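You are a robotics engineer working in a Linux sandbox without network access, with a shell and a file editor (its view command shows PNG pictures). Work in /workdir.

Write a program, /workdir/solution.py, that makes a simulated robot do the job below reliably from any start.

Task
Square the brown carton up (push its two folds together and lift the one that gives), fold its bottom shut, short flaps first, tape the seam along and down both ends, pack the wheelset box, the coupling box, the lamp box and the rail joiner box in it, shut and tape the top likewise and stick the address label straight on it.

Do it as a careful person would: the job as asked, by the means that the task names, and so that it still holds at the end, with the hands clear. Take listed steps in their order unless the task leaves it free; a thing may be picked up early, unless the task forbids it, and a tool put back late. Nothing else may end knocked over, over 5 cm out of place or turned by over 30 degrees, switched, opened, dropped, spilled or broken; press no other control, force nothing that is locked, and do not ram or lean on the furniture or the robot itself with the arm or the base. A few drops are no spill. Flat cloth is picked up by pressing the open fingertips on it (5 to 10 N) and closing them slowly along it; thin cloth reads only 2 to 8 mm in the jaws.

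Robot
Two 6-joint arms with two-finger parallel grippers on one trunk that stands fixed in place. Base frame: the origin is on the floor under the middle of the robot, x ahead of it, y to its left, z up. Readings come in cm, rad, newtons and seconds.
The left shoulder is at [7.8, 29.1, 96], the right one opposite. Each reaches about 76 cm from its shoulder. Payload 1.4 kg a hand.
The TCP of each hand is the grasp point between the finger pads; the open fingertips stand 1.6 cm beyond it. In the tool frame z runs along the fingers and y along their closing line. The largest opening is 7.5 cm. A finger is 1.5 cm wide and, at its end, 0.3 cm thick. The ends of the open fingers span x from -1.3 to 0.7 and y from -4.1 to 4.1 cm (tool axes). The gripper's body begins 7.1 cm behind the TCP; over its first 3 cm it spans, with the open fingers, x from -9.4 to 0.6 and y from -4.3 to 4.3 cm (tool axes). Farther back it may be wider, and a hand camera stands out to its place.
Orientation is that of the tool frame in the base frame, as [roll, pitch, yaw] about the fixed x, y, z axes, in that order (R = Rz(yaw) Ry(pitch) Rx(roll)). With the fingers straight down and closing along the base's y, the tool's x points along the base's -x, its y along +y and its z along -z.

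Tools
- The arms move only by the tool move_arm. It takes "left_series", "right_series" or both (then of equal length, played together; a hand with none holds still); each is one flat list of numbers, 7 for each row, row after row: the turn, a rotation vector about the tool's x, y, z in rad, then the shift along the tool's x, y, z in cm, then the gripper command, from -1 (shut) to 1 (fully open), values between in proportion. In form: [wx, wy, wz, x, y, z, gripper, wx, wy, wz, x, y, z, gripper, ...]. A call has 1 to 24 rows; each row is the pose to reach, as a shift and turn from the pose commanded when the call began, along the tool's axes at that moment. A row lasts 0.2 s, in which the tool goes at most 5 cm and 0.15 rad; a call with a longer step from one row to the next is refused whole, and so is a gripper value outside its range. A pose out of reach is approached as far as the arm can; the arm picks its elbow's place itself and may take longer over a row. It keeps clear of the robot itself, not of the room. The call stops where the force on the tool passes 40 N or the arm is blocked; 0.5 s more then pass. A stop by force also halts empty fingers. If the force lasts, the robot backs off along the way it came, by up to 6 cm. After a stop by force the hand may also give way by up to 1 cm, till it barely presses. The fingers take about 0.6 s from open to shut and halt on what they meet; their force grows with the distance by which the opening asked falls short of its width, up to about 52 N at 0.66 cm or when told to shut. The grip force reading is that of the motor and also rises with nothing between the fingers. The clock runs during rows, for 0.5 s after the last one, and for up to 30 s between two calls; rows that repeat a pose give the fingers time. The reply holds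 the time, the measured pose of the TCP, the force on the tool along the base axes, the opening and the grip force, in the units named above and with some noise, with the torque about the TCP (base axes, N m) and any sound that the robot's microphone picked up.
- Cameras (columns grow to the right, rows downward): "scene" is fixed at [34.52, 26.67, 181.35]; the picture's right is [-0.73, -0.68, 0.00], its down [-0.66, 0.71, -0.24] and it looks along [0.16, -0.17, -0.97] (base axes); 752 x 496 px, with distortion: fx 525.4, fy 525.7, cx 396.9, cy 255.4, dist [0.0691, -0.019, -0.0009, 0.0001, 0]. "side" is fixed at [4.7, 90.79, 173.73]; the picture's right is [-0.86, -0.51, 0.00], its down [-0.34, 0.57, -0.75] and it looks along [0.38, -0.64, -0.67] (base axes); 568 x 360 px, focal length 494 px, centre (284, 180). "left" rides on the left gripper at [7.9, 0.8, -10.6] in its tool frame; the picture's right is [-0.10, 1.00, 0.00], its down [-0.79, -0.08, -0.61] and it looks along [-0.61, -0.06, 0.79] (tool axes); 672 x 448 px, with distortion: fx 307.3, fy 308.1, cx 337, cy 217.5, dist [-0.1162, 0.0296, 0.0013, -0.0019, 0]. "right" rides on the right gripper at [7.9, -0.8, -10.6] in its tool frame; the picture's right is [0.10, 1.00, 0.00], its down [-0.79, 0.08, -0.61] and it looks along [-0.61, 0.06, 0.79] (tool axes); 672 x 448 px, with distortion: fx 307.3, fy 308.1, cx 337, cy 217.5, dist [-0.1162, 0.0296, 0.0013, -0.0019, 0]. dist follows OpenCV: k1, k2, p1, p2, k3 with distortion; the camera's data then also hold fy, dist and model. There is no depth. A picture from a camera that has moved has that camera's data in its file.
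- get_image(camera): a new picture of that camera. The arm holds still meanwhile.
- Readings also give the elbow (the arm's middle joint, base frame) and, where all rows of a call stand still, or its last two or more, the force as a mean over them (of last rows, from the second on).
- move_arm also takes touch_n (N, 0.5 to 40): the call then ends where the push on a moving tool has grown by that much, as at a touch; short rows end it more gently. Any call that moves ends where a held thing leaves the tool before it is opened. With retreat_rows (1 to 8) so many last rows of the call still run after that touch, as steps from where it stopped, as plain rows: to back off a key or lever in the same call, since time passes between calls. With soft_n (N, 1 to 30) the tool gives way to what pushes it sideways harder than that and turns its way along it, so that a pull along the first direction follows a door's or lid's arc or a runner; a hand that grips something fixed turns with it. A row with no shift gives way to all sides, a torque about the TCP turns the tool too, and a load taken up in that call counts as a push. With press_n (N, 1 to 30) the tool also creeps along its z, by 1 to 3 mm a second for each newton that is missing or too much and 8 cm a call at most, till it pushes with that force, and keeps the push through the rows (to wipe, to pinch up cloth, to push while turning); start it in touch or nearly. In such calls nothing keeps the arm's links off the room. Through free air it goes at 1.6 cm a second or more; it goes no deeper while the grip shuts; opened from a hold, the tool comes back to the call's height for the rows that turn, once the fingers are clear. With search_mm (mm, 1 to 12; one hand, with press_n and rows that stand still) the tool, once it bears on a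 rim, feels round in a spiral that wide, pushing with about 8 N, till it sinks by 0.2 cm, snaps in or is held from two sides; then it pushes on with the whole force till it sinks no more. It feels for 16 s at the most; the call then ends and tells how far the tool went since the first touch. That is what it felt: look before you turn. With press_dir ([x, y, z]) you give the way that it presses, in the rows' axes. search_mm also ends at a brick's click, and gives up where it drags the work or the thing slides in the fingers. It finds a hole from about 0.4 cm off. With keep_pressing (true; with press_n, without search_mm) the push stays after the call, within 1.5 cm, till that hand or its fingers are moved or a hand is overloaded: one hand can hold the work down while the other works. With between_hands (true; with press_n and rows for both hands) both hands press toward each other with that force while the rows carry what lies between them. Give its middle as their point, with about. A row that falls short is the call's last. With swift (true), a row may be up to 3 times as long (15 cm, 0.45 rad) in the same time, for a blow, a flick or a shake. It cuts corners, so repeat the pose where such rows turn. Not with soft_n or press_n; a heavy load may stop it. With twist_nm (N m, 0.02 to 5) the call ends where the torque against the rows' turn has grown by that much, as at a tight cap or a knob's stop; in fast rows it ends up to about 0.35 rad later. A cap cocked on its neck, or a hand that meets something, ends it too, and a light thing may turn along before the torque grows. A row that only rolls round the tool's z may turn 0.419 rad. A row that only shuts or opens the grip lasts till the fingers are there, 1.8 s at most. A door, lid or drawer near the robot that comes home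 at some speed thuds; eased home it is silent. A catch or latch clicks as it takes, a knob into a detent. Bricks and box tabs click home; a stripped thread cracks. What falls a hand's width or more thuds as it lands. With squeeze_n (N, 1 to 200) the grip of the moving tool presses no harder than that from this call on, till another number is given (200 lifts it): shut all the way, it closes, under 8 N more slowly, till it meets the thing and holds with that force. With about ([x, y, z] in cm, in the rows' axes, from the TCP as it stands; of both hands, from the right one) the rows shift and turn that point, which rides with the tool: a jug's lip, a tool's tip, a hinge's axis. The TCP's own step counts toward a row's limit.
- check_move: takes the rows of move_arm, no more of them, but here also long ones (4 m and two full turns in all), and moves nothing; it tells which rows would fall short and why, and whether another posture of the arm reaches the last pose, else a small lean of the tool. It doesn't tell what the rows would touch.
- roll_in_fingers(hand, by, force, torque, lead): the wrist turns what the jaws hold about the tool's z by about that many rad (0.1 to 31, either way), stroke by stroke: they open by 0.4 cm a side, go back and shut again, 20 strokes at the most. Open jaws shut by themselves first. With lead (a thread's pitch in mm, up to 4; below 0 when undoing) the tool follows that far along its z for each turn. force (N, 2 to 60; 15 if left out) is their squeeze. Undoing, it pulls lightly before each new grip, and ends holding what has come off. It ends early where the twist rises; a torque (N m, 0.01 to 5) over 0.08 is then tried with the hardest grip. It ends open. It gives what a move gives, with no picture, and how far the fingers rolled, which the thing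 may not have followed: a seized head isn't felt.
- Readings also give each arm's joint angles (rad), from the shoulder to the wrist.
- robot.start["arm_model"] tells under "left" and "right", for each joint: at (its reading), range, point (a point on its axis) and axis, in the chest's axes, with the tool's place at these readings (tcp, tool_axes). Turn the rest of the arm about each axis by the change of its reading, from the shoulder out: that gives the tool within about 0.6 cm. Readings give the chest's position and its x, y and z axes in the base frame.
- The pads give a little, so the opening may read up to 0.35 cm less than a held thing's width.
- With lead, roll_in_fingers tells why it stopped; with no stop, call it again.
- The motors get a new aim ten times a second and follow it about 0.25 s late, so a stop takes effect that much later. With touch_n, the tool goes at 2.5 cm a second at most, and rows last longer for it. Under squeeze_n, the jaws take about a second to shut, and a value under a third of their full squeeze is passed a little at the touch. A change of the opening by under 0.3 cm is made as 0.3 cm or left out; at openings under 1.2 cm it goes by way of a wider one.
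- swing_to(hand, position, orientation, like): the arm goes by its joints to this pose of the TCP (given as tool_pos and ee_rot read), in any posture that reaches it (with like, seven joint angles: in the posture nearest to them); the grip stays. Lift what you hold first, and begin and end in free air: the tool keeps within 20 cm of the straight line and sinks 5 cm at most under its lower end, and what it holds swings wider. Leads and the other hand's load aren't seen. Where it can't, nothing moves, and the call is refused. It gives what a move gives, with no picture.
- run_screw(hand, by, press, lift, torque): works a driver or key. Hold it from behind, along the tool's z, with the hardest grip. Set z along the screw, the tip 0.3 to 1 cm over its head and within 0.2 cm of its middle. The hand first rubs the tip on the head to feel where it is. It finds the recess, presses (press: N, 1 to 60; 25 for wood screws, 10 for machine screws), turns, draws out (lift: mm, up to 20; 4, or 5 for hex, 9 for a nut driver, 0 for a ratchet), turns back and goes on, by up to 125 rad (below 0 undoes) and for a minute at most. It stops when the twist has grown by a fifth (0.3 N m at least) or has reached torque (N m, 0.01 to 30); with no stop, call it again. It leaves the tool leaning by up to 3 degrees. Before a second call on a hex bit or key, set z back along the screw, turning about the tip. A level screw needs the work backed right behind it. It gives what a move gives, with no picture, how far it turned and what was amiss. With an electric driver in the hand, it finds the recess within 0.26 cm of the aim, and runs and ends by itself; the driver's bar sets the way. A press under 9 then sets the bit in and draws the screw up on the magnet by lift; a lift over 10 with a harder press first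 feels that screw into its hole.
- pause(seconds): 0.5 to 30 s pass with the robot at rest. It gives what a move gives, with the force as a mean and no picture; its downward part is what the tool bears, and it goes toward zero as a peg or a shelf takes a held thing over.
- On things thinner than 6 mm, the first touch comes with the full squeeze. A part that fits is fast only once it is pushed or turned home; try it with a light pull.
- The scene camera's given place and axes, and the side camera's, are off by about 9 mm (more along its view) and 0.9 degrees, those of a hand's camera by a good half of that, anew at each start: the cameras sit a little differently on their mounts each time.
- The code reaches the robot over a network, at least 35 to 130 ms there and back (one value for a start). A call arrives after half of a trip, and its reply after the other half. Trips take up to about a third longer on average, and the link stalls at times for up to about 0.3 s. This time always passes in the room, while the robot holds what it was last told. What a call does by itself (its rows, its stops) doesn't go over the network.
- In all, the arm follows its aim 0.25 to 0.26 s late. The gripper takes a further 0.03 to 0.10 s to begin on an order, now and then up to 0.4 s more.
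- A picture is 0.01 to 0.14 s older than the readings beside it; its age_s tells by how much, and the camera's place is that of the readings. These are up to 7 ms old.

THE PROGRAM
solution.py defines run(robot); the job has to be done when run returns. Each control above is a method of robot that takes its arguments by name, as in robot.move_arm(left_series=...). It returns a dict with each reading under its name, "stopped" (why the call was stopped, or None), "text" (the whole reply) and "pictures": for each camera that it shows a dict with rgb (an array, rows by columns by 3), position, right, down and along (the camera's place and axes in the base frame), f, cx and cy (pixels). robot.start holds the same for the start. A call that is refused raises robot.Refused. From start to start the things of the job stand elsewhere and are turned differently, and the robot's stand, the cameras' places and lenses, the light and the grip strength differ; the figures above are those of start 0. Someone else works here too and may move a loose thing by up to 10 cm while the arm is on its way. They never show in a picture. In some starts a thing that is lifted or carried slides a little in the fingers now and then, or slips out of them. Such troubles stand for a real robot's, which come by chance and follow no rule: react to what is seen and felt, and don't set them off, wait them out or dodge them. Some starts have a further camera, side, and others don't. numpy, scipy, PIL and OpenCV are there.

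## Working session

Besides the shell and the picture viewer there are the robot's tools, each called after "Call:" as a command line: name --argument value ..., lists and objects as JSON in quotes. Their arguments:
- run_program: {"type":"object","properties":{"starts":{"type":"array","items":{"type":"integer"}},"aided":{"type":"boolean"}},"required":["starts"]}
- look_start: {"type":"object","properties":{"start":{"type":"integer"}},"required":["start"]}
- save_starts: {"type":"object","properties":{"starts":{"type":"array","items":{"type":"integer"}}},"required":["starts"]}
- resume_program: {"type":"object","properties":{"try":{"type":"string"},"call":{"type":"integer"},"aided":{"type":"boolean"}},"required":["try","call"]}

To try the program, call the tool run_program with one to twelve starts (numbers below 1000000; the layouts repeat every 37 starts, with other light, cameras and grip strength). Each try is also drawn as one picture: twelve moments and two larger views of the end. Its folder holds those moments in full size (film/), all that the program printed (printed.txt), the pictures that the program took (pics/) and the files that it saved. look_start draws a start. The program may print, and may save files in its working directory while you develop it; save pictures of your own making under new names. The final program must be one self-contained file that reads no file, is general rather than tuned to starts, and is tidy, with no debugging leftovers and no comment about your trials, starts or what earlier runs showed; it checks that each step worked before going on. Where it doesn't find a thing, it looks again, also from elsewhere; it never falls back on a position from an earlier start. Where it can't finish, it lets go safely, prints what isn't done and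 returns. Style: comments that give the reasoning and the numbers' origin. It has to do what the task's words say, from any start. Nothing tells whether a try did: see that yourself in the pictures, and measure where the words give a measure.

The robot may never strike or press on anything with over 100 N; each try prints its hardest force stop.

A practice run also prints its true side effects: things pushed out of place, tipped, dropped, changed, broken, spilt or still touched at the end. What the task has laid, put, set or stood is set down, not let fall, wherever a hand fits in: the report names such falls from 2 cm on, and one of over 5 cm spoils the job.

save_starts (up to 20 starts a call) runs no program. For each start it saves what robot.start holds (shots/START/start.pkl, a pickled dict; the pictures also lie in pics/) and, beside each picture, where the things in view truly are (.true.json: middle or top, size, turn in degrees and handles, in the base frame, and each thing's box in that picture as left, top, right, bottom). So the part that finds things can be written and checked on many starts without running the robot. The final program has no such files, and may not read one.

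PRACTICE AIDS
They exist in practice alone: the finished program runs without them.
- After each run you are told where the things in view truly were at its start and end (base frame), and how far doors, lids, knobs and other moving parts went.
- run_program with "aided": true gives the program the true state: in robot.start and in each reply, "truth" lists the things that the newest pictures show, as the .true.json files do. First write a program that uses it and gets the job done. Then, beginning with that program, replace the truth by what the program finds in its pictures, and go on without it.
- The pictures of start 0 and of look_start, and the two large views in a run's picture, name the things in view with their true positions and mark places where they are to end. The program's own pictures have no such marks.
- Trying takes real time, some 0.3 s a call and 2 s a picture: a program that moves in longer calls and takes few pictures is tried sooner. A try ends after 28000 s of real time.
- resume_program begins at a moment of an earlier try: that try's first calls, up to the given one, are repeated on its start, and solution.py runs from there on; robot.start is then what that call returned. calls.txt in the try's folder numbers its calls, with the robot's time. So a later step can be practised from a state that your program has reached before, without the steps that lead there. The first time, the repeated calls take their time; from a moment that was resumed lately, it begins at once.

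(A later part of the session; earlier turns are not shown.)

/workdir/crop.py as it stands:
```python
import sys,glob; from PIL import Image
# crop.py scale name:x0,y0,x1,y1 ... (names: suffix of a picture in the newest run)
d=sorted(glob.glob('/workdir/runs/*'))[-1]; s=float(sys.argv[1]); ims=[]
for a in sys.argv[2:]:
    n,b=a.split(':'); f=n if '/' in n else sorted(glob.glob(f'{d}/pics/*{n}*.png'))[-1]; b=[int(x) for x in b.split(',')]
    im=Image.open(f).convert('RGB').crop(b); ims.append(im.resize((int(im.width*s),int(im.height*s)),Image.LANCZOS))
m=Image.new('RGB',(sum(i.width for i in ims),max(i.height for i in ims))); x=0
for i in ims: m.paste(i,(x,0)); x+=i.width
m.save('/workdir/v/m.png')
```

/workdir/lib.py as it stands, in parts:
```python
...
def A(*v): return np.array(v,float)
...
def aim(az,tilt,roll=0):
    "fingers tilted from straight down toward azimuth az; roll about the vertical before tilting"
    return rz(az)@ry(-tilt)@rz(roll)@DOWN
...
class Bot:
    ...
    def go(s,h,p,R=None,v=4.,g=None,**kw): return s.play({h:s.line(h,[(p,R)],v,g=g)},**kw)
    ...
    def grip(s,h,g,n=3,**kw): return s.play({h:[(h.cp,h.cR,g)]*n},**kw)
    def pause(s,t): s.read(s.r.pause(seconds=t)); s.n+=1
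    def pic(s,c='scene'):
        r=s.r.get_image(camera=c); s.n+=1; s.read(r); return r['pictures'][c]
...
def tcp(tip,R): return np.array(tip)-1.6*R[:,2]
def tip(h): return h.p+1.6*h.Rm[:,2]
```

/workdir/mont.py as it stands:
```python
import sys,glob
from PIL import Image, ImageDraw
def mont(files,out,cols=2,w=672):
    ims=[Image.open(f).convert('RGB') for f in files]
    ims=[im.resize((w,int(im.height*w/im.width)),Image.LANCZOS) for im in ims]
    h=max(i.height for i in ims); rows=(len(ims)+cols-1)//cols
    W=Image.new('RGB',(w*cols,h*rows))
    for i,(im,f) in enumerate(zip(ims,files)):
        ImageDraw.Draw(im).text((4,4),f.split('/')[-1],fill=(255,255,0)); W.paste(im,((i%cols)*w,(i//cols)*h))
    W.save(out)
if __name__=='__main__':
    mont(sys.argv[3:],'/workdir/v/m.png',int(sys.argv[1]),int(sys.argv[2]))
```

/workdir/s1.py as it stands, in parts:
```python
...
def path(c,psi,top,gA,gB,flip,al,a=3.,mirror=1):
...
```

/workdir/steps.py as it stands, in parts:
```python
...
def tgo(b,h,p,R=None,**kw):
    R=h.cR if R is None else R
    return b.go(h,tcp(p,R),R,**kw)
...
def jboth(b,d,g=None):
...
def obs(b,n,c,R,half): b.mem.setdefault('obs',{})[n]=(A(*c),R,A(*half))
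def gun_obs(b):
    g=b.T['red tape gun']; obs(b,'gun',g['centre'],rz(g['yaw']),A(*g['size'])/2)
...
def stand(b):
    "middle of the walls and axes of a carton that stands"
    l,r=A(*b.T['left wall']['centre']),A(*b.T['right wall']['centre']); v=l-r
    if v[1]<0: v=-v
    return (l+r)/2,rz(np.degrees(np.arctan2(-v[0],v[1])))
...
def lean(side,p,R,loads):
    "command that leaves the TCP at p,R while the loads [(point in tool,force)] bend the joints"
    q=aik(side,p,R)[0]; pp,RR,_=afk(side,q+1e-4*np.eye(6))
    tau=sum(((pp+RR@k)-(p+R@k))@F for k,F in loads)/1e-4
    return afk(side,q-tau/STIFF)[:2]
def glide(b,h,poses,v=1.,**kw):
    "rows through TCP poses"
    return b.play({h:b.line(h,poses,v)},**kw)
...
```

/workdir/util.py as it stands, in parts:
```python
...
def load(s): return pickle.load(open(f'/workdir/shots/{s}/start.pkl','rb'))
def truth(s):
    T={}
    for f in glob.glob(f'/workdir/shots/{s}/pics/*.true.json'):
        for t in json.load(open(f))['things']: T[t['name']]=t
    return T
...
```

Call:
resume_program --try "058_start31" --call 167 --aided true

```text
start 31: the program ran to its end; ended at 370 s after 25 calls; force stops 0; side effects: pk label is still touched; pk gun is still touched; picture: runs/059_start31/film.png
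truly, at the start (base frame, cm): brown carton middle [48.0, 20.5, 80.2], turned -90.0 degrees; wheelset box middle [45.0, -12.7, 83.1], turned 0.0 degrees; brown carton inside top [44.0, 20.5, 87.6], turned -90.0 degrees; coupling box middle [44.9, -22.1, 82.6], turned 2.0 degrees; lamp box middle [55.3, -12.7, 82.8], turned -2.0 degrees; rail joiner box middle [55.0, -22.1, 82.7], turned -2.0 degrees; address label middle [67.0, -17.5, 88.9], turned -90.0 degrees; spares board middle [56.0, -17.5, 80.7], turned -90.0 degrees; brown carton back bottom flap middle [39.7, 6.0, 81.1], turned to 0.0 degrees (shut 90.0, open 0.0); brown carton right bottom flap middle [40.1, 2.7, 80.4], turned to -0.0 degrees (shut 90.0, open 0.0); brown carton front bottom flap middle [39.7, 20.5, 80.2], turned to 0.0 degrees (shut 90.0, open 0.0); brown carton left bottom flap middle [40.1, 23.8, 80.8], turned to 0.0 degrees (shut 90.0, open 0.0); brown carton back wall middle [48.0, 6.0, 81.1], turned to 178.0 degrees (shut 90.0, open 0.0); label feeder middle [69.6, -17.5, 85.1], turned -90.0 degrees; brown carton right wall middle [48.0, 2.7, 80.4], turned to 2.0 degrees (shut 90.0, open 0.0); brown carton left wall middle [48.0, 23.8, 80.8], turned to 2.0 degrees (shut 90.0, open 0.0)
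truly, at the end (base frame, cm): brown carton middle [45.9, 15.3, 91.9], turned -115.0 degrees; wheelset box middle [45.0, -12.7, 83.1], turned 0.0 degrees; brown carton inside top [52.7, 12.2, 95.8], turned -115.0 degrees; coupling box middle [44.9, -22.1, 82.6], turned 2.0 degrees; lamp box middle [55.3, -12.7, 82.8], turned -2.0 degrees; rail joiner box middle [55.0, -22.1, 82.7], turned -2.0 degrees; address label middle [60.7, -17.5, 92.9], turned -90.0 degrees; red tape gun middle [61.9, 31.5, 113.0], turned -110.0 degrees; spares board middle [56.0, -17.5, 80.7], turned -90.0 degrees; label feeder middle [69.6, -17.5, 85.1], turned -90.0 degrees; brown carton right wall middle [48.1, 2.5, 91.9], turned to 89.8 degrees (shut 90.0, open 0.0); brown carton right top flap middle [48.1, 2.5, 84.0], turned to 1.2 degrees (shut 90.0, open 0.0); brown carton right bottom flap middle [49.7, 5.8, 96.0], turned to 90.0 degrees (shut 90.0, open 0.0); brown carton back wall middle [59.4, 9.0, 91.8], turned to 90.2 degrees (shut 90.0, open 0.0); brown carton left bottom flap middle [55.6, 18.5, 96.0], turned to 90.0 degrees (shut 90.0, open 0.0); brown carton back bottom flap middle [56.0, 10.6, 96.4], turned to 90.3 degrees (shut 90.0, open 0.0)
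truly, parts that move: brown carton back bottom flap turns from 90 (shut) to 0 (open) degrees: 0 at the start, 0 to 90.3 on the way, 90.3 at the end; brown carton right bottom flap turns from 90 (shut) to 0 (open) degrees: -0 at the start, -0 to 90 on the way, 90 at the end; brown carton front bottom flap turns from 90 (shut) to 0 (open) degrees: 0 at the start, 0 to 90.1 on the way, 90.1 at the end; brown carton left bottom flap turns from 90 (shut) to 0 (open) degrees: 0 at the start, 0 to 90 on the way, 90 at the end; brown carton back wall turns from 90 (shut) to 0 (open) degrees: 178 at the start, 90.2 to 178 on the way, 90.2 at the end; brown carton right wall turns from 90 (shut) to 0 (open) degrees: 2 at the start, 2 to 89.8 on the way, 89.8 at the end; brown carton left wall turns from 90 (shut) to 0 (open) degrees: 2 at the start, 2 to 89.8 on the way, 89.8 at the end; brown carton right top flap turns from 90 (shut) to 0 (open) degrees: 1.3 at the start, 1.2 to 1.3 on the way, 1.2 at the end
{'name': 'address label', 'centre': [67.0, -17.5, 88.9], 'size': [7.6, 11.4, 0.0], 'yaw': -90.0, 'tilt': 0, 'foot_top_z': [88.8, 89.0]} {'name': 'label feeder', 'centre': [69.6, -17.5, 85.1], 'size': [12.0, 11.8, 7.5], 'yaw': -90.0, 'tilt': 0, 'foot_top_z': [81.4, 88.9]}
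181 0.02
184 [0.6 0.8 1.1] 0.02 ["right joints allow a turn about the tool's z of: [0.349, -3.491]"] {'name': 'address label', 'centre': [63.6, -17.7, 91.2], 'size': [7.6, 11.4, 0.0], 'yaw': -90.0, 'tilt': 52, 'foot_top_z': [88.1, 94.3]}
186 [ 0.4 -0.1  0.2] 0.02 ["right joints allow a turn about the tool's z of: [0.0, -3.491]"] {'name': 'address label', 'centre': [61.2, -17.6, 88.8], 'size': [7.6, 11.4, 0.0], 'yaw': -90.0, 'tilt': 10, 'foot_top_z': [88.0, 89.6]}
   !! ['right hand out of reach, approached as far as the arm can: row 1 (row 1: joint 4 at its end (1 is at the shoulder); short by 0.6 c']
188 [ 1.1  0.1 -0.6] 0.02 ['right hand out of reach, approached as far as the arm can: row 1 (row 1: joint 4 at its end (1 is at the shoulder); short by 0.6 cm and 0.017 rad)', "right joints allow a turn about the tool's z of: [0.0, -3.491]"] {'name': 'address label', 'centre': [61.2, -17.6, 88.8], 'size': [7.6, 11.4, 0.0], 'yaw': -90.0, 'tilt': 10, 'foot_top_z': [88.0, 89.6]}
190 [ 1.4 -0.3 -0.4] 0.02 ["right joints allow a turn about the tool's z of: [0.349, -3.491]"] {'name': 'address label', 'centre': [60.7, -17.5, 92.9], 'size': [7.6, 11.4, 0.0], 'yaw': -90.0, 'tilt': 21, 'foot_top_z': [91.2, 94.6]}
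```

```bash
cd /workdir; python3 mont.py 3 470 $(ls runs/059_start31/pics/*right.png | sed -n '1,6p;9p') $(ls runs/059_start31/pics/*scene.png runs/059_start31/pics/*side.png)
```

```text
(no output)
```

View /workdir/v/m.png

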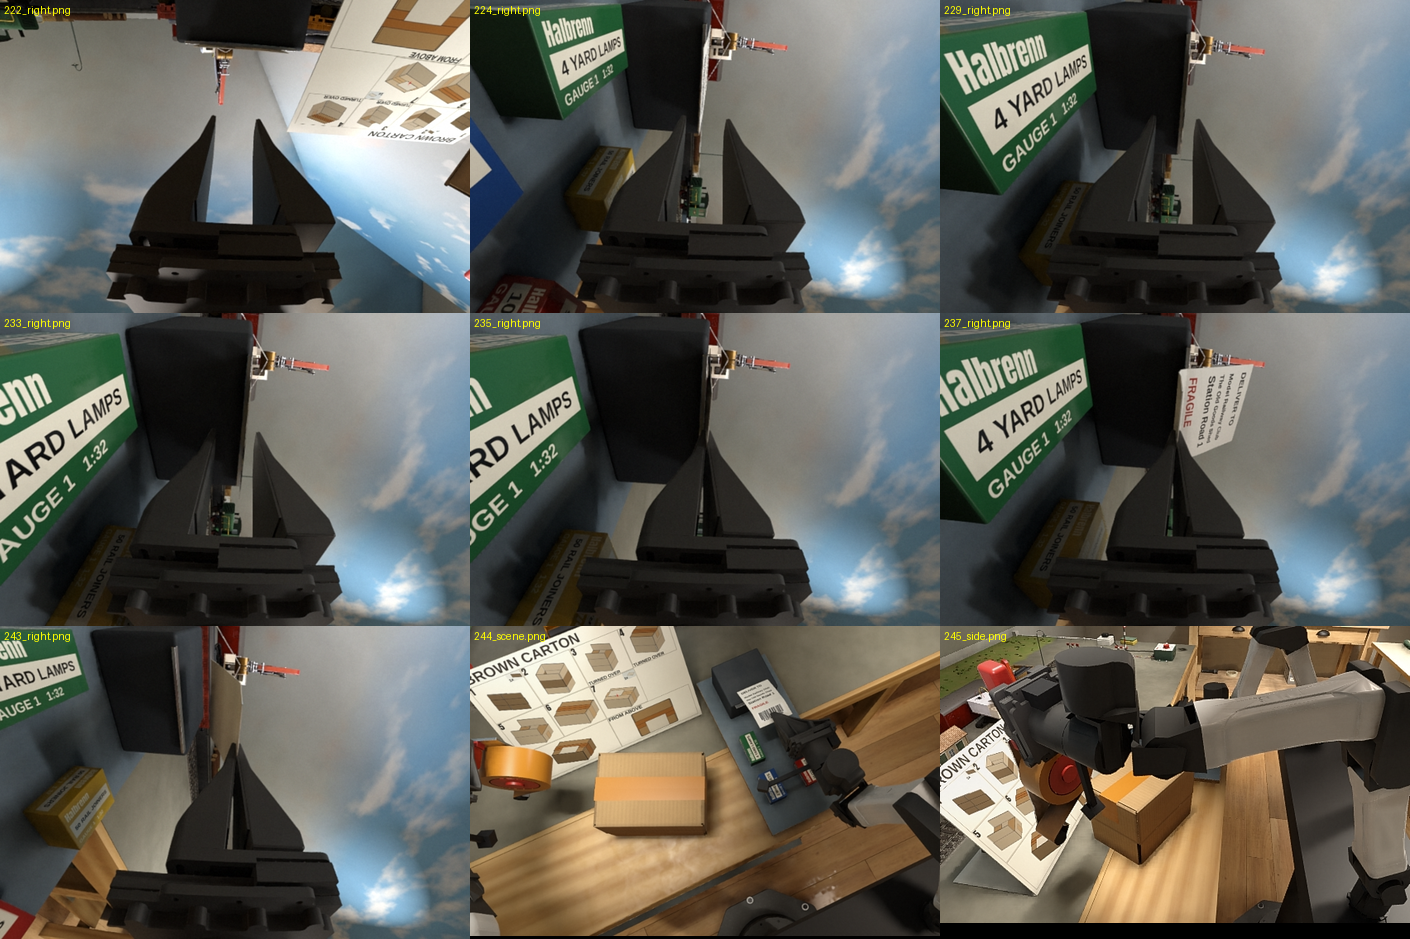

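```bash
cd /workdir
python3 - <<'E'
from util import *
import json
d=json.load(open('shots/31/pics/'+[f for f in __import__('os').listdir('shots/31/pics') if 'scene.true' in f][0])); print({k:v for k,v in d.items() if k!='things'}); print([ (t['name'],{k:v for k,v in t.items() if k not in('name','centre','size','yaw','tilt','foot_top_z','box','handles','pivot','axis','now','shut','open')}) for t in d['things']][:8])
E
python3 crop.py 3 222_right:440,0,672,200 244_scene:150,40,340,190
```

```text
{'time_s': 0.0}
[('brown carton', {}), ('wheelset box', {}), ('brown carton inside', {'top': [44.0, 20.5, 87.6]}), ('coupling box', {}), ('lamp box', {}), ('rail joiner box', {}), ('address label', {}), ('spares board', {})]
```

View /workdir/v/m.png

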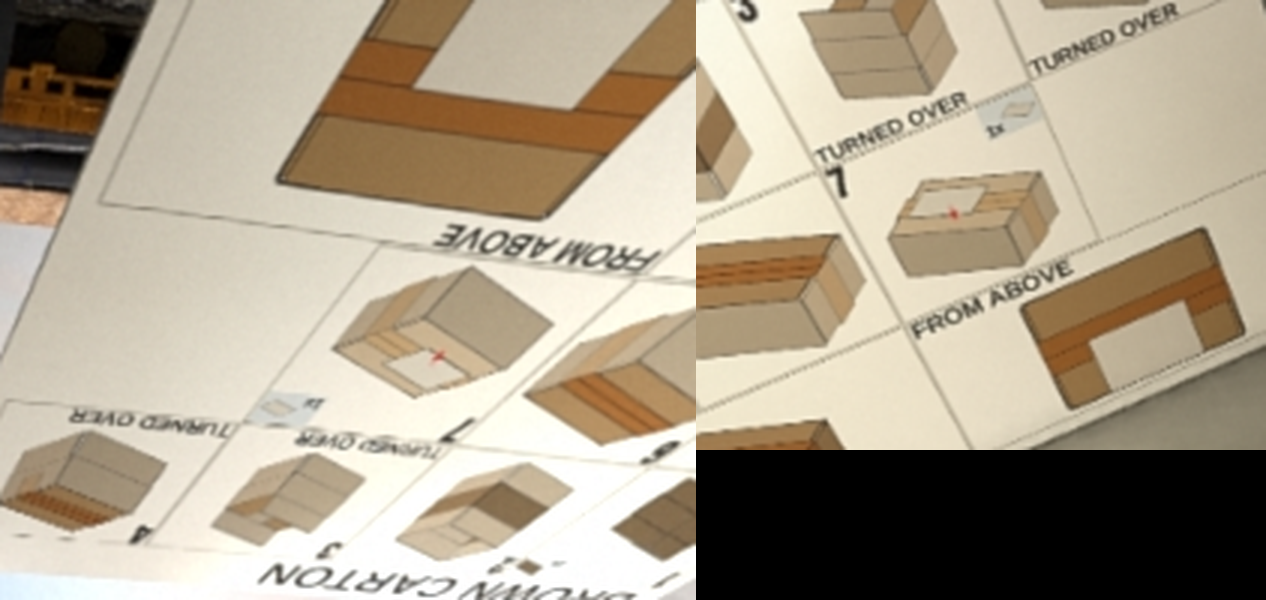

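```bash
cd /workdir; cat > solution.py <<'E'
import sys; sys.path.insert(0,'/workdir')
from steps import *
def run(robot):
    b=Bot(robot); L,R=b.L,b.R; b.verbose=False; b.odd='heard: rip'
    c,Q=stand(b)
    def rep(tag):
        odd=[l[:60] for l in b.last['text'].split('\n') if not l.startswith(('t:','left','right','chest'))]
        b.pic('scene'); t=b.T['address label']; print(b.n,tag,Q.T@(tip(R)-c),R.F,odd,Q.T@(A(*t['centre'])-c),t['yaw'],t['tilt'],A(*t['foot_top_z'])-c[2])
    O=Q@aim(90,76,-90); P=lambda y,z,x=-2.8:c+Q@A(x,y,4.9+z)
    tgo(b,R,A(58,-14,104),aim(20,76,-90),v=2); tgo(b,R,P(-4,8),O,v=2); b.pause(1); rep('above'); b.pic('right')
    for y,z in ((-3.5,4),(-3.8,2.5),(-4,1.5),(-4,.7)):
        tgo(b,R,P(y,z),O,v=.5); rep(z)
    b.pic('right'); b.grip(R,-.7); rep('open'); b.pic('right')
    tgo(b,R,P(-8,.9),O,v=.5); rep('back'); b.pic('right')
    tgo(b,R,P(-8,4),O,v=1,g=-1); rep('up'); b.pic('right')
    for y in (0,4,-4):
        tgo(b,R,P(y,2),O,v=1); glide(b,R,[lean(-1,tcp(P(y,.6),O),O,[(Z*1.6,Z*F)]) for F in (0,8)],v=.5); rep(y); tgo(b,R,P(y,2),O,v=1)
    tgo(b,R,P(-12,6),O,v=2); rep('end'); b.pic('side')
E
```

```text
(no output)
```

Call:
resume_program --try "059_start31" --call 189 --aided true

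```text
start 31: the program ran to its end; ended at 414 s after 38 calls; force stops 0; side effects: pk label is still touched; pk gun is still touched; pk gun does not stay where it was left; picture: runs/060_start31/film.png
truly, at the start (base frame, cm): brown carton middle [48.0, 20.5, 80.2], turned -90.0 degrees; wheelset box middle [45.0, -12.7, 83.1], turned 0.0 degrees; brown carton inside top [44.0, 20.5, 87.6], turned -90.0 degrees; coupling box middle [44.9, -22.1, 82.6], turned 2.0 degrees; lamp box middle [55.3, -12.7, 82.8], turned -2.0 degrees; rail joiner box middle [55.0, -22.1, 82.7], turned -2.0 degrees; address label middle [67.0, -17.5, 88.9], turned -90.0 degrees; spares board middle [56.0, -17.5, 80.7], turned -90.0 degrees; brown carton back bottom flap middle [39.7, 6.0, 81.1], turned to 0.0 degrees (shut 90.0, open 0.0); brown carton right bottom flap middle [40.1, 2.7, 80.4], turned to -0.0 degrees (shut 90.0, open 0.0); brown carton front bottom flap middle [39.7, 20.5, 80.2], turned to 0.0 degrees (shut 90.0, open 0.0); brown carton left bottom flap middle [40.1, 23.8, 80.8], turned to 0.0 degrees (shut 90.0, open 0.0); brown carton back wall middle [48.0, 6.0, 81.1], turned to 178.0 degrees (shut 90.0, open 0.0); label feeder middle [69.6, -17.5, 85.1], turned -90.0 degrees; brown carton right wall middle [48.0, 2.7, 80.4], turned to 2.0 degrees (shut 90.0, open 0.0); brown carton left wall middle [48.0, 23.8, 80.8], turned to 2.0 degrees (shut 90.0, open 0.0)
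truly, at the end (base frame, cm): brown carton middle [43.5, 11.9, 91.9], turned -113.0 degrees; wheelset box middle [45.0, -12.7, 83.1], turned 0.0 degrees; brown carton inside top [50.4, 9.0, 95.8], turned -113.0 degrees; coupling box middle [44.9, -22.1, 82.6], turned 2.0 degrees; lamp box middle [55.3, -12.7, 82.8], turned -2.0 degrees; rail joiner box middle [55.0, -22.1, 82.7], turned -2.0 degrees; address label middle [46.5, 5.5, 100.2], turned -26.0 degrees; brown carton right bottom flap middle [47.7, 2.5, 96.1], turned to 89.7 degrees (shut 90.0, open 0.0); red tape gun middle [61.9, 31.5, 113.0], turned -111.0 degrees; brown carton right wall middle [46.2, -0.9, 91.9], turned to 89.8 degrees (shut 90.0, open 0.0); brown carton front bottom flap middle [47.0, 10.4, 96.4], turned to 90.0 degrees (shut 90.0, open 0.0); brown carton back bottom flap middle [53.8, 7.5, 96.4], turned to 90.1 degrees (shut 90.0, open 0.0); brown carton back wall middle [57.2, 6.0, 91.9], turned to 90.2 degrees (shut 90.0, open 0.0); brown carton left bottom flap middle [53.1, 15.4, 96.1], turned to 89.7 degrees (shut 90.0, open 0.0); brown carton right top flap middle [46.2, -0.8, 84.0], turned to 1.0 degrees (shut 90.0, open 0.0); brown carton front top flap middle [43.8, 11.8, 83.6], turned to 4.1 degrees (shut 90.0, open 0.0)
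truly, parts that move: brown carton back bottom flap turns from 90 (shut) to 0 (open) degrees: 0 at the start, 0 to 90.3 on the way, 90.1 at the end; brown carton right bottom flap turns from 90 (shut) to 0 (open) degrees: -0 at the start, -0 to 90 on the way, 89.7 at the end; brown carton front bottom flap turns from 90 (shut) to 0 (open) degrees: 0 at the start, 0 to 90.1 on the way, 90 at the end; brown carton left bottom flap turns from 90 (shut) to 0 (open) degrees: 0 at the start, 0 to 90 on the way, 89.7 at the end; brown carton back wall turns from 90 (shut) to 0 (open) degrees: 178 at the start, 90.2 to 178 on the way, 90.2 at the end; brown carton right wall turns from 90 (shut) to 0 (open) degrees: 2 at the start, 2 to 89.8 on the way, 89.8 at the end; brown carton left wall turns from 90 (shut) to 0 (open) degrees: 2 at the start, 2 to 89.8 on the way, 89.8 at the end; brown carton right top flap turns from 90 (shut) to 0 (open) degrees: 1.2 at the start, 1 to 1.2 on the way, 1 at the end
193 above [-2.76 -3.98 13.37] [-1.5  0.2 -0.3] [] [-2.5  -0.68 10.6 ] -26.0 31 [ 7.8 13.3]
196 4 [-2.81 -3.46  9.19] [-0.1  1.2  0.4] [] [-2.39  0.03  6.9 ] -26.0 24 [4.7 9.2]
198 2.5 [-2.9  -3.84  7.78] [ 0.4 -0.4  0.3] [] [-2.57 -0.05  6.2 ] -26.0 16 [4.7 7.7]
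200 1.5 [-2.88 -3.94  6.71] [ 0.5 -0.1  2.3] [] [-2.57 -0.05  5.7 ] -26.0 9 [4.7 6.7]
202 0.7 [-2.8  -3.86  6.24] [-0.5 -0.6  2.4] [] [-2.53  0.08  5.5 ] -26.0 5 [4.7 6.2]
205 open [-2.8  -3.74  6.67] [-2.2 -1.2  3.5] [] [-2.53  0.08  5.4 ] -26.0 8 [4.7 6.1]
208 back [-2.77 -7.69  7.11] [1.  1.4 1.8] [] [-2.48 -3.77  7.1 ] -25.0 6 [6.3 7.9]
211 up [-2.9  -8.05  8.97] [ 0.1  0.1 -0.9] [] [-2.81 -4.7   6.9 ] -25.0 47 [4.8 8.9]
215 0 [-2.8  -0.05  5.55] [ 0.8 -0.4 11.8] [] [-2.35  3.92  5.3 ] -25.0 1 [4.7 5.8]
219 4 [-2.79  3.91  5.55] [-1.1 -0.8 11.1] [] [-2.57  7.91  5.2 ] -25.0 1 [4.7 5.8]
223 -4 [-2.91 -3.98  5.53] [-0.9  0.  12.7] [] [-2.71 -0.    5.2 ] -25.0 2 [4.7 5.8]
226 end [ -2.9  -12.05  11.04] [ 2.1  0.5 -0.6] [] [-2.73 -8.64  8.3 ] -26.0 31 [ 5.4 11.1]
```

```bash
cd /workdir
cat > solution.py <<'E'
import sys; sys.path.insert(0,'/workdir')
from steps import *
def run(robot):
    b=Bot(robot); L,R=b.L,b.R; b.verbose=False; b.odd='heard: rip'
    c,Q=stand(b); obs(b,'carton',c-Z*3.5,Q,(7.5,10.8,8.4))
    def rep(tag):
        odd=[l[:60] for l in b.last['text'].split('\n') if not l.startswith(('t:','left','right','chest'))]
        b.pic('scene'); t=b.T['address label']; print(b.n,tag,Q.T@(tip(R)-c),L.F,R.F,odd,Q.T@(A(*t['centre'])-c),t['yaw'],t['tilt'],A(*t['foot_top_z'])-c[2],b.T['left wall']['pivot'])
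    Pk,Rk=b.mem['park']; jboth(b,{L:(Pk+Z*5,Rk)}); glide(b,L,[lean(1,Pk+Z*1,Rk,[GUNW]),(Pk,Rk)],v=.7); b.grip(L,1); b.go(L,Pk+Z*8); b.mem['held']={}; b.pic('scene'); gun_obs(b); print(b.T['red tape gun'])
    O=Q@aim(90,76,-90); P=lambda y,z,x=-2.8:c+Q@A(x,y,4.9+z); OL=Q@aim(-20,25,0)
    def press(y,F,x=-2.8):
        tgo(b,L,P(y,2,x),OL,v=1.5); glide(b,L,[lean(1,tcp(P(y,.3,x),OL),OL,[(Z*1.6,Z*f)]) for f in (0,F)],v=.5); rep(f'press {y} {F}')
    jboth(b,{L:(P(4,3),OL)},-1); press(4,8); b.pic('right')
    b.grip(R,-.75); rep('open'); tgo(b,R,P(-8,.9),O,v=.5); rep('back'); b.pic('right')
    tgo(b,R,P(-13,4),O,v=1); tgo(b,L,P(4,4),OL); rep('up'); b.pic('right'); b.pic('side')
    for y in (0,-4):
        press(y,8); tgo(b,L,P(y,2),OL,v=1)
    tgo(b,L,P(10,8),OL,v=2); rep('end'); b.pic('side');b.pic('right')
E
```

```text
(no output)
```

Call:
resume_program --try "060_start31" --call 201 --aided true

```text
start 31: the program ran to its end; ended at 422 s after 32 calls; force stops 0; side effects: none; picture: runs/061_start31/film.png
truly, at the start (base frame, cm): brown carton middle [48.0, 20.5, 80.2], turned -90.0 degrees; wheelset box middle [45.0, -12.7, 83.1], turned 0.0 degrees; brown carton inside top [44.0, 20.5, 87.6], turned -90.0 degrees; coupling box middle [44.9, -22.1, 82.6], turned 2.0 degrees; lamp box middle [55.3, -12.7, 82.8], turned -2.0 degrees; rail joiner box middle [55.0, -22.1, 82.7], turned -2.0 degrees; address label middle [67.0, -17.5, 88.9], turned -90.0 degrees; spares board middle [56.0, -17.5, 80.7], turned -90.0 degrees; brown carton back bottom flap middle [39.7, 6.0, 81.1], turned to 0.0 degrees (shut 90.0, open 0.0); brown carton right bottom flap middle [40.1, 2.7, 80.4], turned to -0.0 degrees (shut 90.0, open 0.0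); brown carton front bottom flap middle [39.7, 20.5, 80.2], turned to 0.0 degrees (shut 90.0, open 0.0); brown carton left bottom flap middle [40.1, 23.8, 80.8], turned to 0.0 degrees (shut 90.0, open 0.0); brown carton back wall middle [48.0, 6.0, 81.1], turned to 178.0 degrees (shut 90.0, open 0.0); label feeder middle [69.6, -17.5, 85.1], turned -90.0 degrees; brown carton right wall middle [48.0, 2.7, 80.4], turned to 2.0 degrees (shut 90.0, open 0.0); brown carton left wall middle [48.0, 23.8, 80.8], turned to 2.0 degrees (shut 90.0, open 0.0)
truly, at the end (base frame, cm): brown carton middle [45.8, 15.3, 91.9], turned -114.0 degrees; wheelset box middle [45.0, -12.7, 83.1], turned 0.0 degrees; brown carton inside top [52.6, 12.3, 95.8], turned -114.0 degrees; coupling box middle [44.9, -22.1, 82.6], turned 2.0 degrees; lamp box middle [55.3, -12.7, 82.8], turned -2.0 degrees; rail joiner box middle [55.0, -22.1, 82.7], turned -2.0 degrees; address label middle [50.2, 13.3, 96.6], turned -26.0 degrees; brown carton left bottom flap middle [55.5, 18.6, 96.1], turned to 89.7 degrees (shut 90.0, open 0.0); brown carton right bottom flap middle [49.7, 5.9, 96.1], turned to 89.7 degrees (shut 90.0, open 0.0); brown carton right wall middle [48.1, 2.5, 91.9], turned to 89.8 degrees (shut 90.0, open 0.0); brown carton front bottom flap middle [49.2, 13.8, 96.4], turned to 90.0 degrees (shut 90.0, open 0.0); brown carton back bottom flap middle [56.0, 10.7, 96.4], turned to 90.0 degrees (shut 90.0, open 0.0); brown carton left wall middle [57.0, 22.0, 91.9], turned to 89.8 degrees (shut 90.0, open 0.0); brown carton right top flap middle [48.1, 2.6, 84.0], turned to 1.2 degrees (shut 90.0, open 0.0); brown carton back wall middle [59.3, 9.2, 91.9], turned to 90.2 degrees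 (shut 90.0, open 0.0); brown carton left top flap middle [57.0, 22.0, 84.0], turned to -0.0 degrees (shut 90.0, open 0.0)
truly, parts that move: brown carton back bottom flap turns from 90 (shut) to 0 (open) degrees: 0 at the start, 0 to 90.3 on the way, 90 at the end; brown carton right bottom flap turns from 90 (shut) to 0 (open) degrees: -0 at the start, -0 to 90 on the way, 89.7 at the end; brown carton front bottom flap turns from 90 (shut) to 0 (open) degrees: 0 at the start, 0 to 90.1 on the way, 90 at the end; brown carton left bottom flap turns from 90 (shut) to 0 (open) degrees: 0 at the start, 0 to 90 on the way, 89.7 at the end; brown carton back wall turns from 90 (shut) to 0 (open) degrees: 178 at the start, 90.2 to 178 on the way, 90.2 at the end; brown carton right wall turns from 90 (shut) to 0 (open) degrees: 2 at the start, 2 to 89.8 on the way, 89.8 at the end; brown carton left wall turns from 90 (shut) to 0 (open) degrees: 2 at the start, 2 to 89.8 on the way, 89.8 at the end; brown carton right top flap turns from 90 (shut) to 0 (open) degrees: 1.2 at the start, 1.2 to 1.2 on the way, 1.2 at the end
{'name': 'red tape gun', 'centre': [43.4, 54.5, 82.9], 'size': [30.7, 12.5, 5.8], 'yaw': 99.0, 'tilt': 0, 'foot_top_z': [80.0, 85.8], 'handles': [[46.7, 45.5, 82.9]]}
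210 press 4 8 [-2.78 -3.84  6.14] [ 0.8 -0.3 12.5] [1.1 1.4 0.2] [] [-2.52  0.1   5.4 ] -26.0 3 [4.7 6. ] [63.7, 18.7, 91.8]
213 open [-2.73 -3.76  6.61] [ 0.  -0.6  9.7] [-0.2  1.1  2.2] [] [-2.43  0.14  5.4 ] -26.0 4 [4.7 6.1] [63.7, 18.7, 91.8]
215 back [-2.84 -7.81  6.23] [ 0.3 -0.2  9.8] [1.6 1.9 0.3] [] [-2.48  0.01  4.9 ] -26.0 4 [4.7 5. ] [63.7, 18.7, 91.8]
219 up [ -2.89 -12.98   9.07] [ 3.  -0.8  1.4] [ 0.4 -0.2 -0.4] [] [-2.62  0.06  4.7 ] -26.0 0 [4.7 4.8] [63.6, 18.8, 91.9]
224 press 0 8 [ -2.89 -12.98   9.07] [-2.   0.8  9.2] [-0.3  0.3 -0.6] [] [-2.62  0.06  4.7 ] -26.0 0 [4.7 4.8] [63.6, 18.8, 91.9]
228 press -4 8 [ -2.88 -12.99   9.07] [ 0.1 -0.3 11.9] [0.7 1.  0.3] [] [-2.71  0.02  4.7 ] -26.0 0 [4.7 4.8] [63.5, 18.8, 91.9]
   !! ['left hand out of reach, approached as far as the arm can: row 7 (row 7: joint 4 at its end (1 is at the shoulder); short by 2.0 cm']
231 end [ -2.88 -12.99   9.07] [ 2.6 -0.5  1.5] [0.6 0.1 0.4] [] [-2.71  0.02  4.7 ] -26.0 0 [4.7 4.8] [63.5, 18.8, 91.9]
```

```bash
cd /workdir; S=($(ls runs/061_start31/pics/*scene.png)); python3 crop.py 2.6 ${S[4]}:190,210,360,380 ${S[5]}:190,210,360,380 scene:190,210,360,380
```

```text
(no output)
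```

View /workdir/v/m.png

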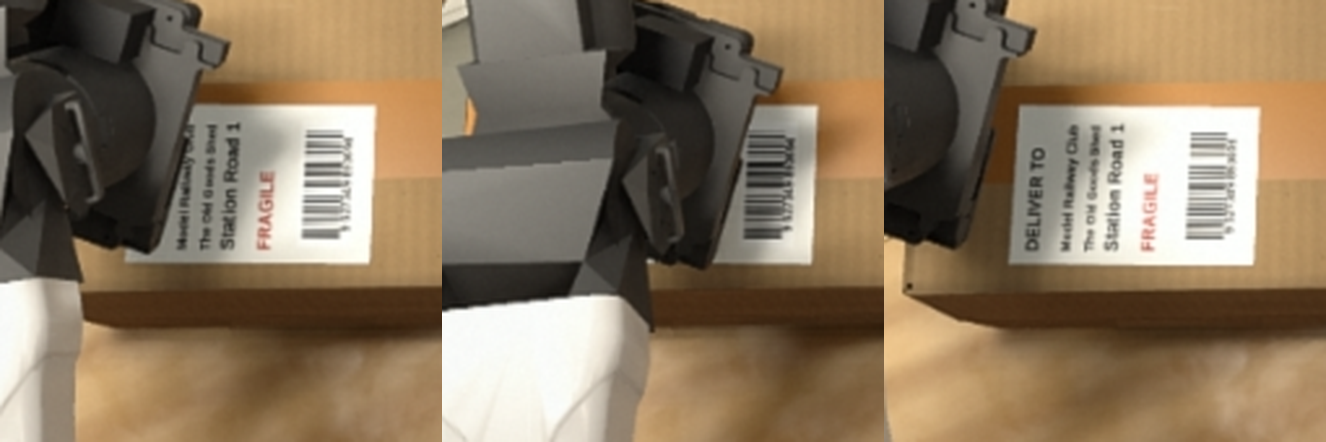

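```bash
cd /workdir
for r in 036 046; do echo == $r; tail -n +4 runs/${r}_start31/solution.py; cut -c1-170 runs/${r}_start31/printed.txt | tail -14; done
python3 - <<'E'
from util import *
T=truth(31)
for k,t in T.items(): print(k,t.get('size'),t.get('pivot'),t.get('axis'),t.get('foot_top_z'))
import numpy as np
P=np.array([load(s)['pictures']['scene']['position'] for s in range(37)]); print(P.min(0),P.max(0)); print(load(31)['pictures']['scene'].keys())
P=np.array([load(s)['left_tool_pos']+load(s)['right_tool_pos'] for s in range(37)]); print(P.min(0),P.max(0))
E
stat -c '%y %n' runs/05[5-9]*/solution.py runs/05[5-9]*/film.png runs/06*/solution.py runs/06*/film.png| cut -c12-19,36- | sort
```

```text
== 036
    b=Bot(robot); L,R=b.L,b.R; b.verbose=False
    c,Q=flat(b); psi=np.degrees(np.arctan2(Q[1,0],Q[0,0]))
    obs(b,'carton',c+Z*7.6,Q,(12,11,7.6))
    turn(b,c+Q@A(-2.6,0,7.6),psi,[(A(44,19,92),0,0),(A(43,14,96.8),-10,0),(A(44,14,96),-10,0),(A(46,14,94.6),-10,0)])
    b.pic('scene'); b.pic('side')
37 pinch 21.66 F [1. 5. 0.] [-1. -4. -0.] [48.4, 31.5, 94.9] [-1.   -0.04  0.  ] leftW89
[46.39 32.21 87.43] [47.31 10.05 87.51]
39 path 21.50 F [ 1.  3. -0.] [ 1. -2. -1.] [48.9, 28.9, 97.7] [-0.95 -0.01  0.3 ] leftW85
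40 path 21.53 F [-0.  1. -0.] [ 0. -2. -2.] [52.5, 22.6, 97.0] [-0.41  0.05  0.91] leftW84
41 path 21.51 F [-1.  1. -1.] [-2. -3. -0.] [52.8, 22.8, 92.0] [ 0.12 -0.02  0.99] leftW84
42 path 21.48 F [2. 7. 1.] [-2. -4.  2.] [55.0, 22.7, 91.9] [0. 0. 1.] leftW83
43 let go F [-2. -2. -0.] [ 2.  1. -1.] [55.0, 22.7, 91.9] [0. 0. 1.] leftW83
== 046
    b=Bot(robot); L,R=b.L,b.R; b.verbose=False
    c,Q=stand(b)
    G=roll_flap(b,c,Q,1); b.pic('side')
    b.go(L,L.cp+Z*2-Q@X*.8,v=1); b.go(L,L.cp+Z*7-Q@X*1.,v=2)
    series(b,[G(50,down=.5),G(40)],v=1); b.grip(R,-.4); series(b,[G(40,y=-13.5)]); st(b,'released')
    c,Q=stand(b); b.mem['obs'].pop('f'); obs(b,'f',c+Q@A(5,0,7.5),Q,(2.6,10.6,3))
    jboth(b,{L:(c+Q@A(2,17,16),Q@aim(-30,40,0))},-1)
    G=roll_flap(b,c,Q,-1); b.pic('side')
78 in F [ 1. -1.  2.] [-3. -2.  0.] [55.7, 22.9, 91.9] [0. 0. 1.] leftB97 leftW87 rightB98
79 grip 0.27 F [-0. -1.  2.] [-1. -0.  1.] [55.9, 22.9, 91.9] [0. 0. 1.] backB-3 leftB97 leftW88 rightB99
81 15 [ 0.11  0.17 -0.  ] [ 1. -2.  1.] F [1. 0. 1.] [ 2. -0.  6.] [56.0, 23.0, 91.9] [0. 0. 1.] backB12 leftB97 leftW88 rightB99
82 30 [0.18 0.14 0.24] [ 1. -2.  0.] F [0. 0. 1.] [0. 1. 4.] [56.0, 22.9, 91.9] [0. 0. 1.] backB28 leftB97 leftW88 rightB99
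83 50 [0.2  0.18 0.51] [ 2. -3.  0.] F [1. 0. 1.] [0. 1. 4.] [56.0, 22.9, 91.9] [0. 0. 1.] backB49 leftB97 leftW88 rightB99
84 72 [0.07 0.05 0.73] [ 2. -4.  0.] F [ 1. -0.  2.] [1. 1. 5.] [56.0, 22.8, 92.1] [ 0.   -0.01  1.  ] backB72 leftB98 leftW88 rightB99
90 released F [-1.  0. -1.] [-1. -0.  0.] [56.1, 22.9, 91.9] [0. 0. 1.] backB38 leftB84 leftW89 rightB87
93 in F [-2. -0. -1.] [-0. -0.  1.] [56.1, 22.9, 91.9] [0. 0. 1.] backB38 leftB84 leftW89 rightB87
94 grip 0.25 F [-1. -0. -0.] [-0. -2. -0.] [56.7, 22.3, 91.9] [0. 0. 1.] backB38 frontB3 leftB84 leftW89 rightB87
96 15 [ 0.25  0.21 -0.37] [ 1. -3.  0.] F [-1. -0. -1.] [-1. -2.  3.] [57.4, 22.7, 92.2] [ 0.   -0.02  1.  ] backB38 frontB15 leftB84 leftW89 rightB87
97 30 [ 0.2   0.21 -0.4 ] [ 1. -3.  0.] F [-1. -0. -1.] [-3. -2.  3.] [57.9, 22.9, 92.2] [ 0.   -0.01  1.  ] backB36 frontB31 leftB85 leftW90 rightB86
98 50 [-0.06  0.26 -0.41] [ 1. -2.  1.] F [-1. -0.  0.] [-1. -1.  5.] [57.8, 23.1, 91.9] [0. 0. 1.] backB36 frontB51 leftB87 leftW90 rightB87
99 72 [-0.39  0.08 -0.23] [ 1. -2.  1.] F [-0.  0.  0.] [0. 0. 5.] [57.8, 23.1, 91.9] [0. 0. 1.] backB36 frontB74 leftB89 leftW90 rightB88
brown carton [21.0, 9.1, 0.4] None None [80.0, 80.3]
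wheelset box [7.0, 4.0, 3.4] None None [81.4, 84.8]
brown carton inside [19.8, 13.3] None None None
coupling box [6.2, 4.2, 2.4] None None [81.4, 83.8]
lamp box [7.2, 3.6, 2.8] None None [81.4, 84.2]
rail joiner box [5.2, 3.6, 2.6] None None [81.4, 84.0]
address label [7.6, 11.4, 0.0] None None [88.8, 89.0]
spares board [19.0, 42.0, 1.4] None None [80.0, 81.4]
brown carton back bottom flap None [43.4, 6.0, 81.1] [0.0, -1.0, 0.0] None
brown carton right bottom flap None [43.8, 2.7, 80.4] [0.0, 1.0, -0.03] None
brown carton front bottom flap None [43.4, 20.5, 80.2] [0.0, 1.0, 0.0] None
brown carton left bottom flap None [43.8, 23.8, 80.8] [0.0, -1.0, 0.03] None
brown carton back wall None [48.0, -4.5, 80.9] [-1.0, 0.0, 0.0] None
label feeder [12.0, 11.8, 7.5] None None [81.4, 88.9]
brown carton right wall None [48.0, 10.0, 80.3] [-1.0, 0.0, 0.0] None
brown carton left wall None [48.0, 16.5, 80.9] [-1.0, 0.0, 0.0] None
[  8.85 -28.69 176.36] [ 78.57  34.36 219.68]
dict_keys(['position', 'right', 'down', 'along', 'f', 'cx', 'cy', 'fy', 'dist', 'model', 'age_s', 'rgb'])
[ 24.62   8.84 102.83  22.65 -49.57  88.41] [ 32.84  30.1  103.18  40.03 -23.27 103.13]
00:00:00 runs/055_start31/film.png
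00:00:00 runs/056_start31/film.png
00:00:00 runs/057_start31/film.png
00:00:00 runs/058_start31/film.png
00:00:00 runs/059_start31/film.png
00:00:00 runs/060_start31/film.png
00:00:00 runs/061_start31/film.png
09:53:23 runs/055_start31/solution.py
10:00:12 runs/056_start31/solution.py
10:03:08 runs/057_start31/solution.py
10:06:23 runs/058_start31/solution.py
10:09:11 runs/059_start31/solution.py
10:12:37 runs/060_start31/solution.py
10:15:42 runs/061_start31/solution.py
```

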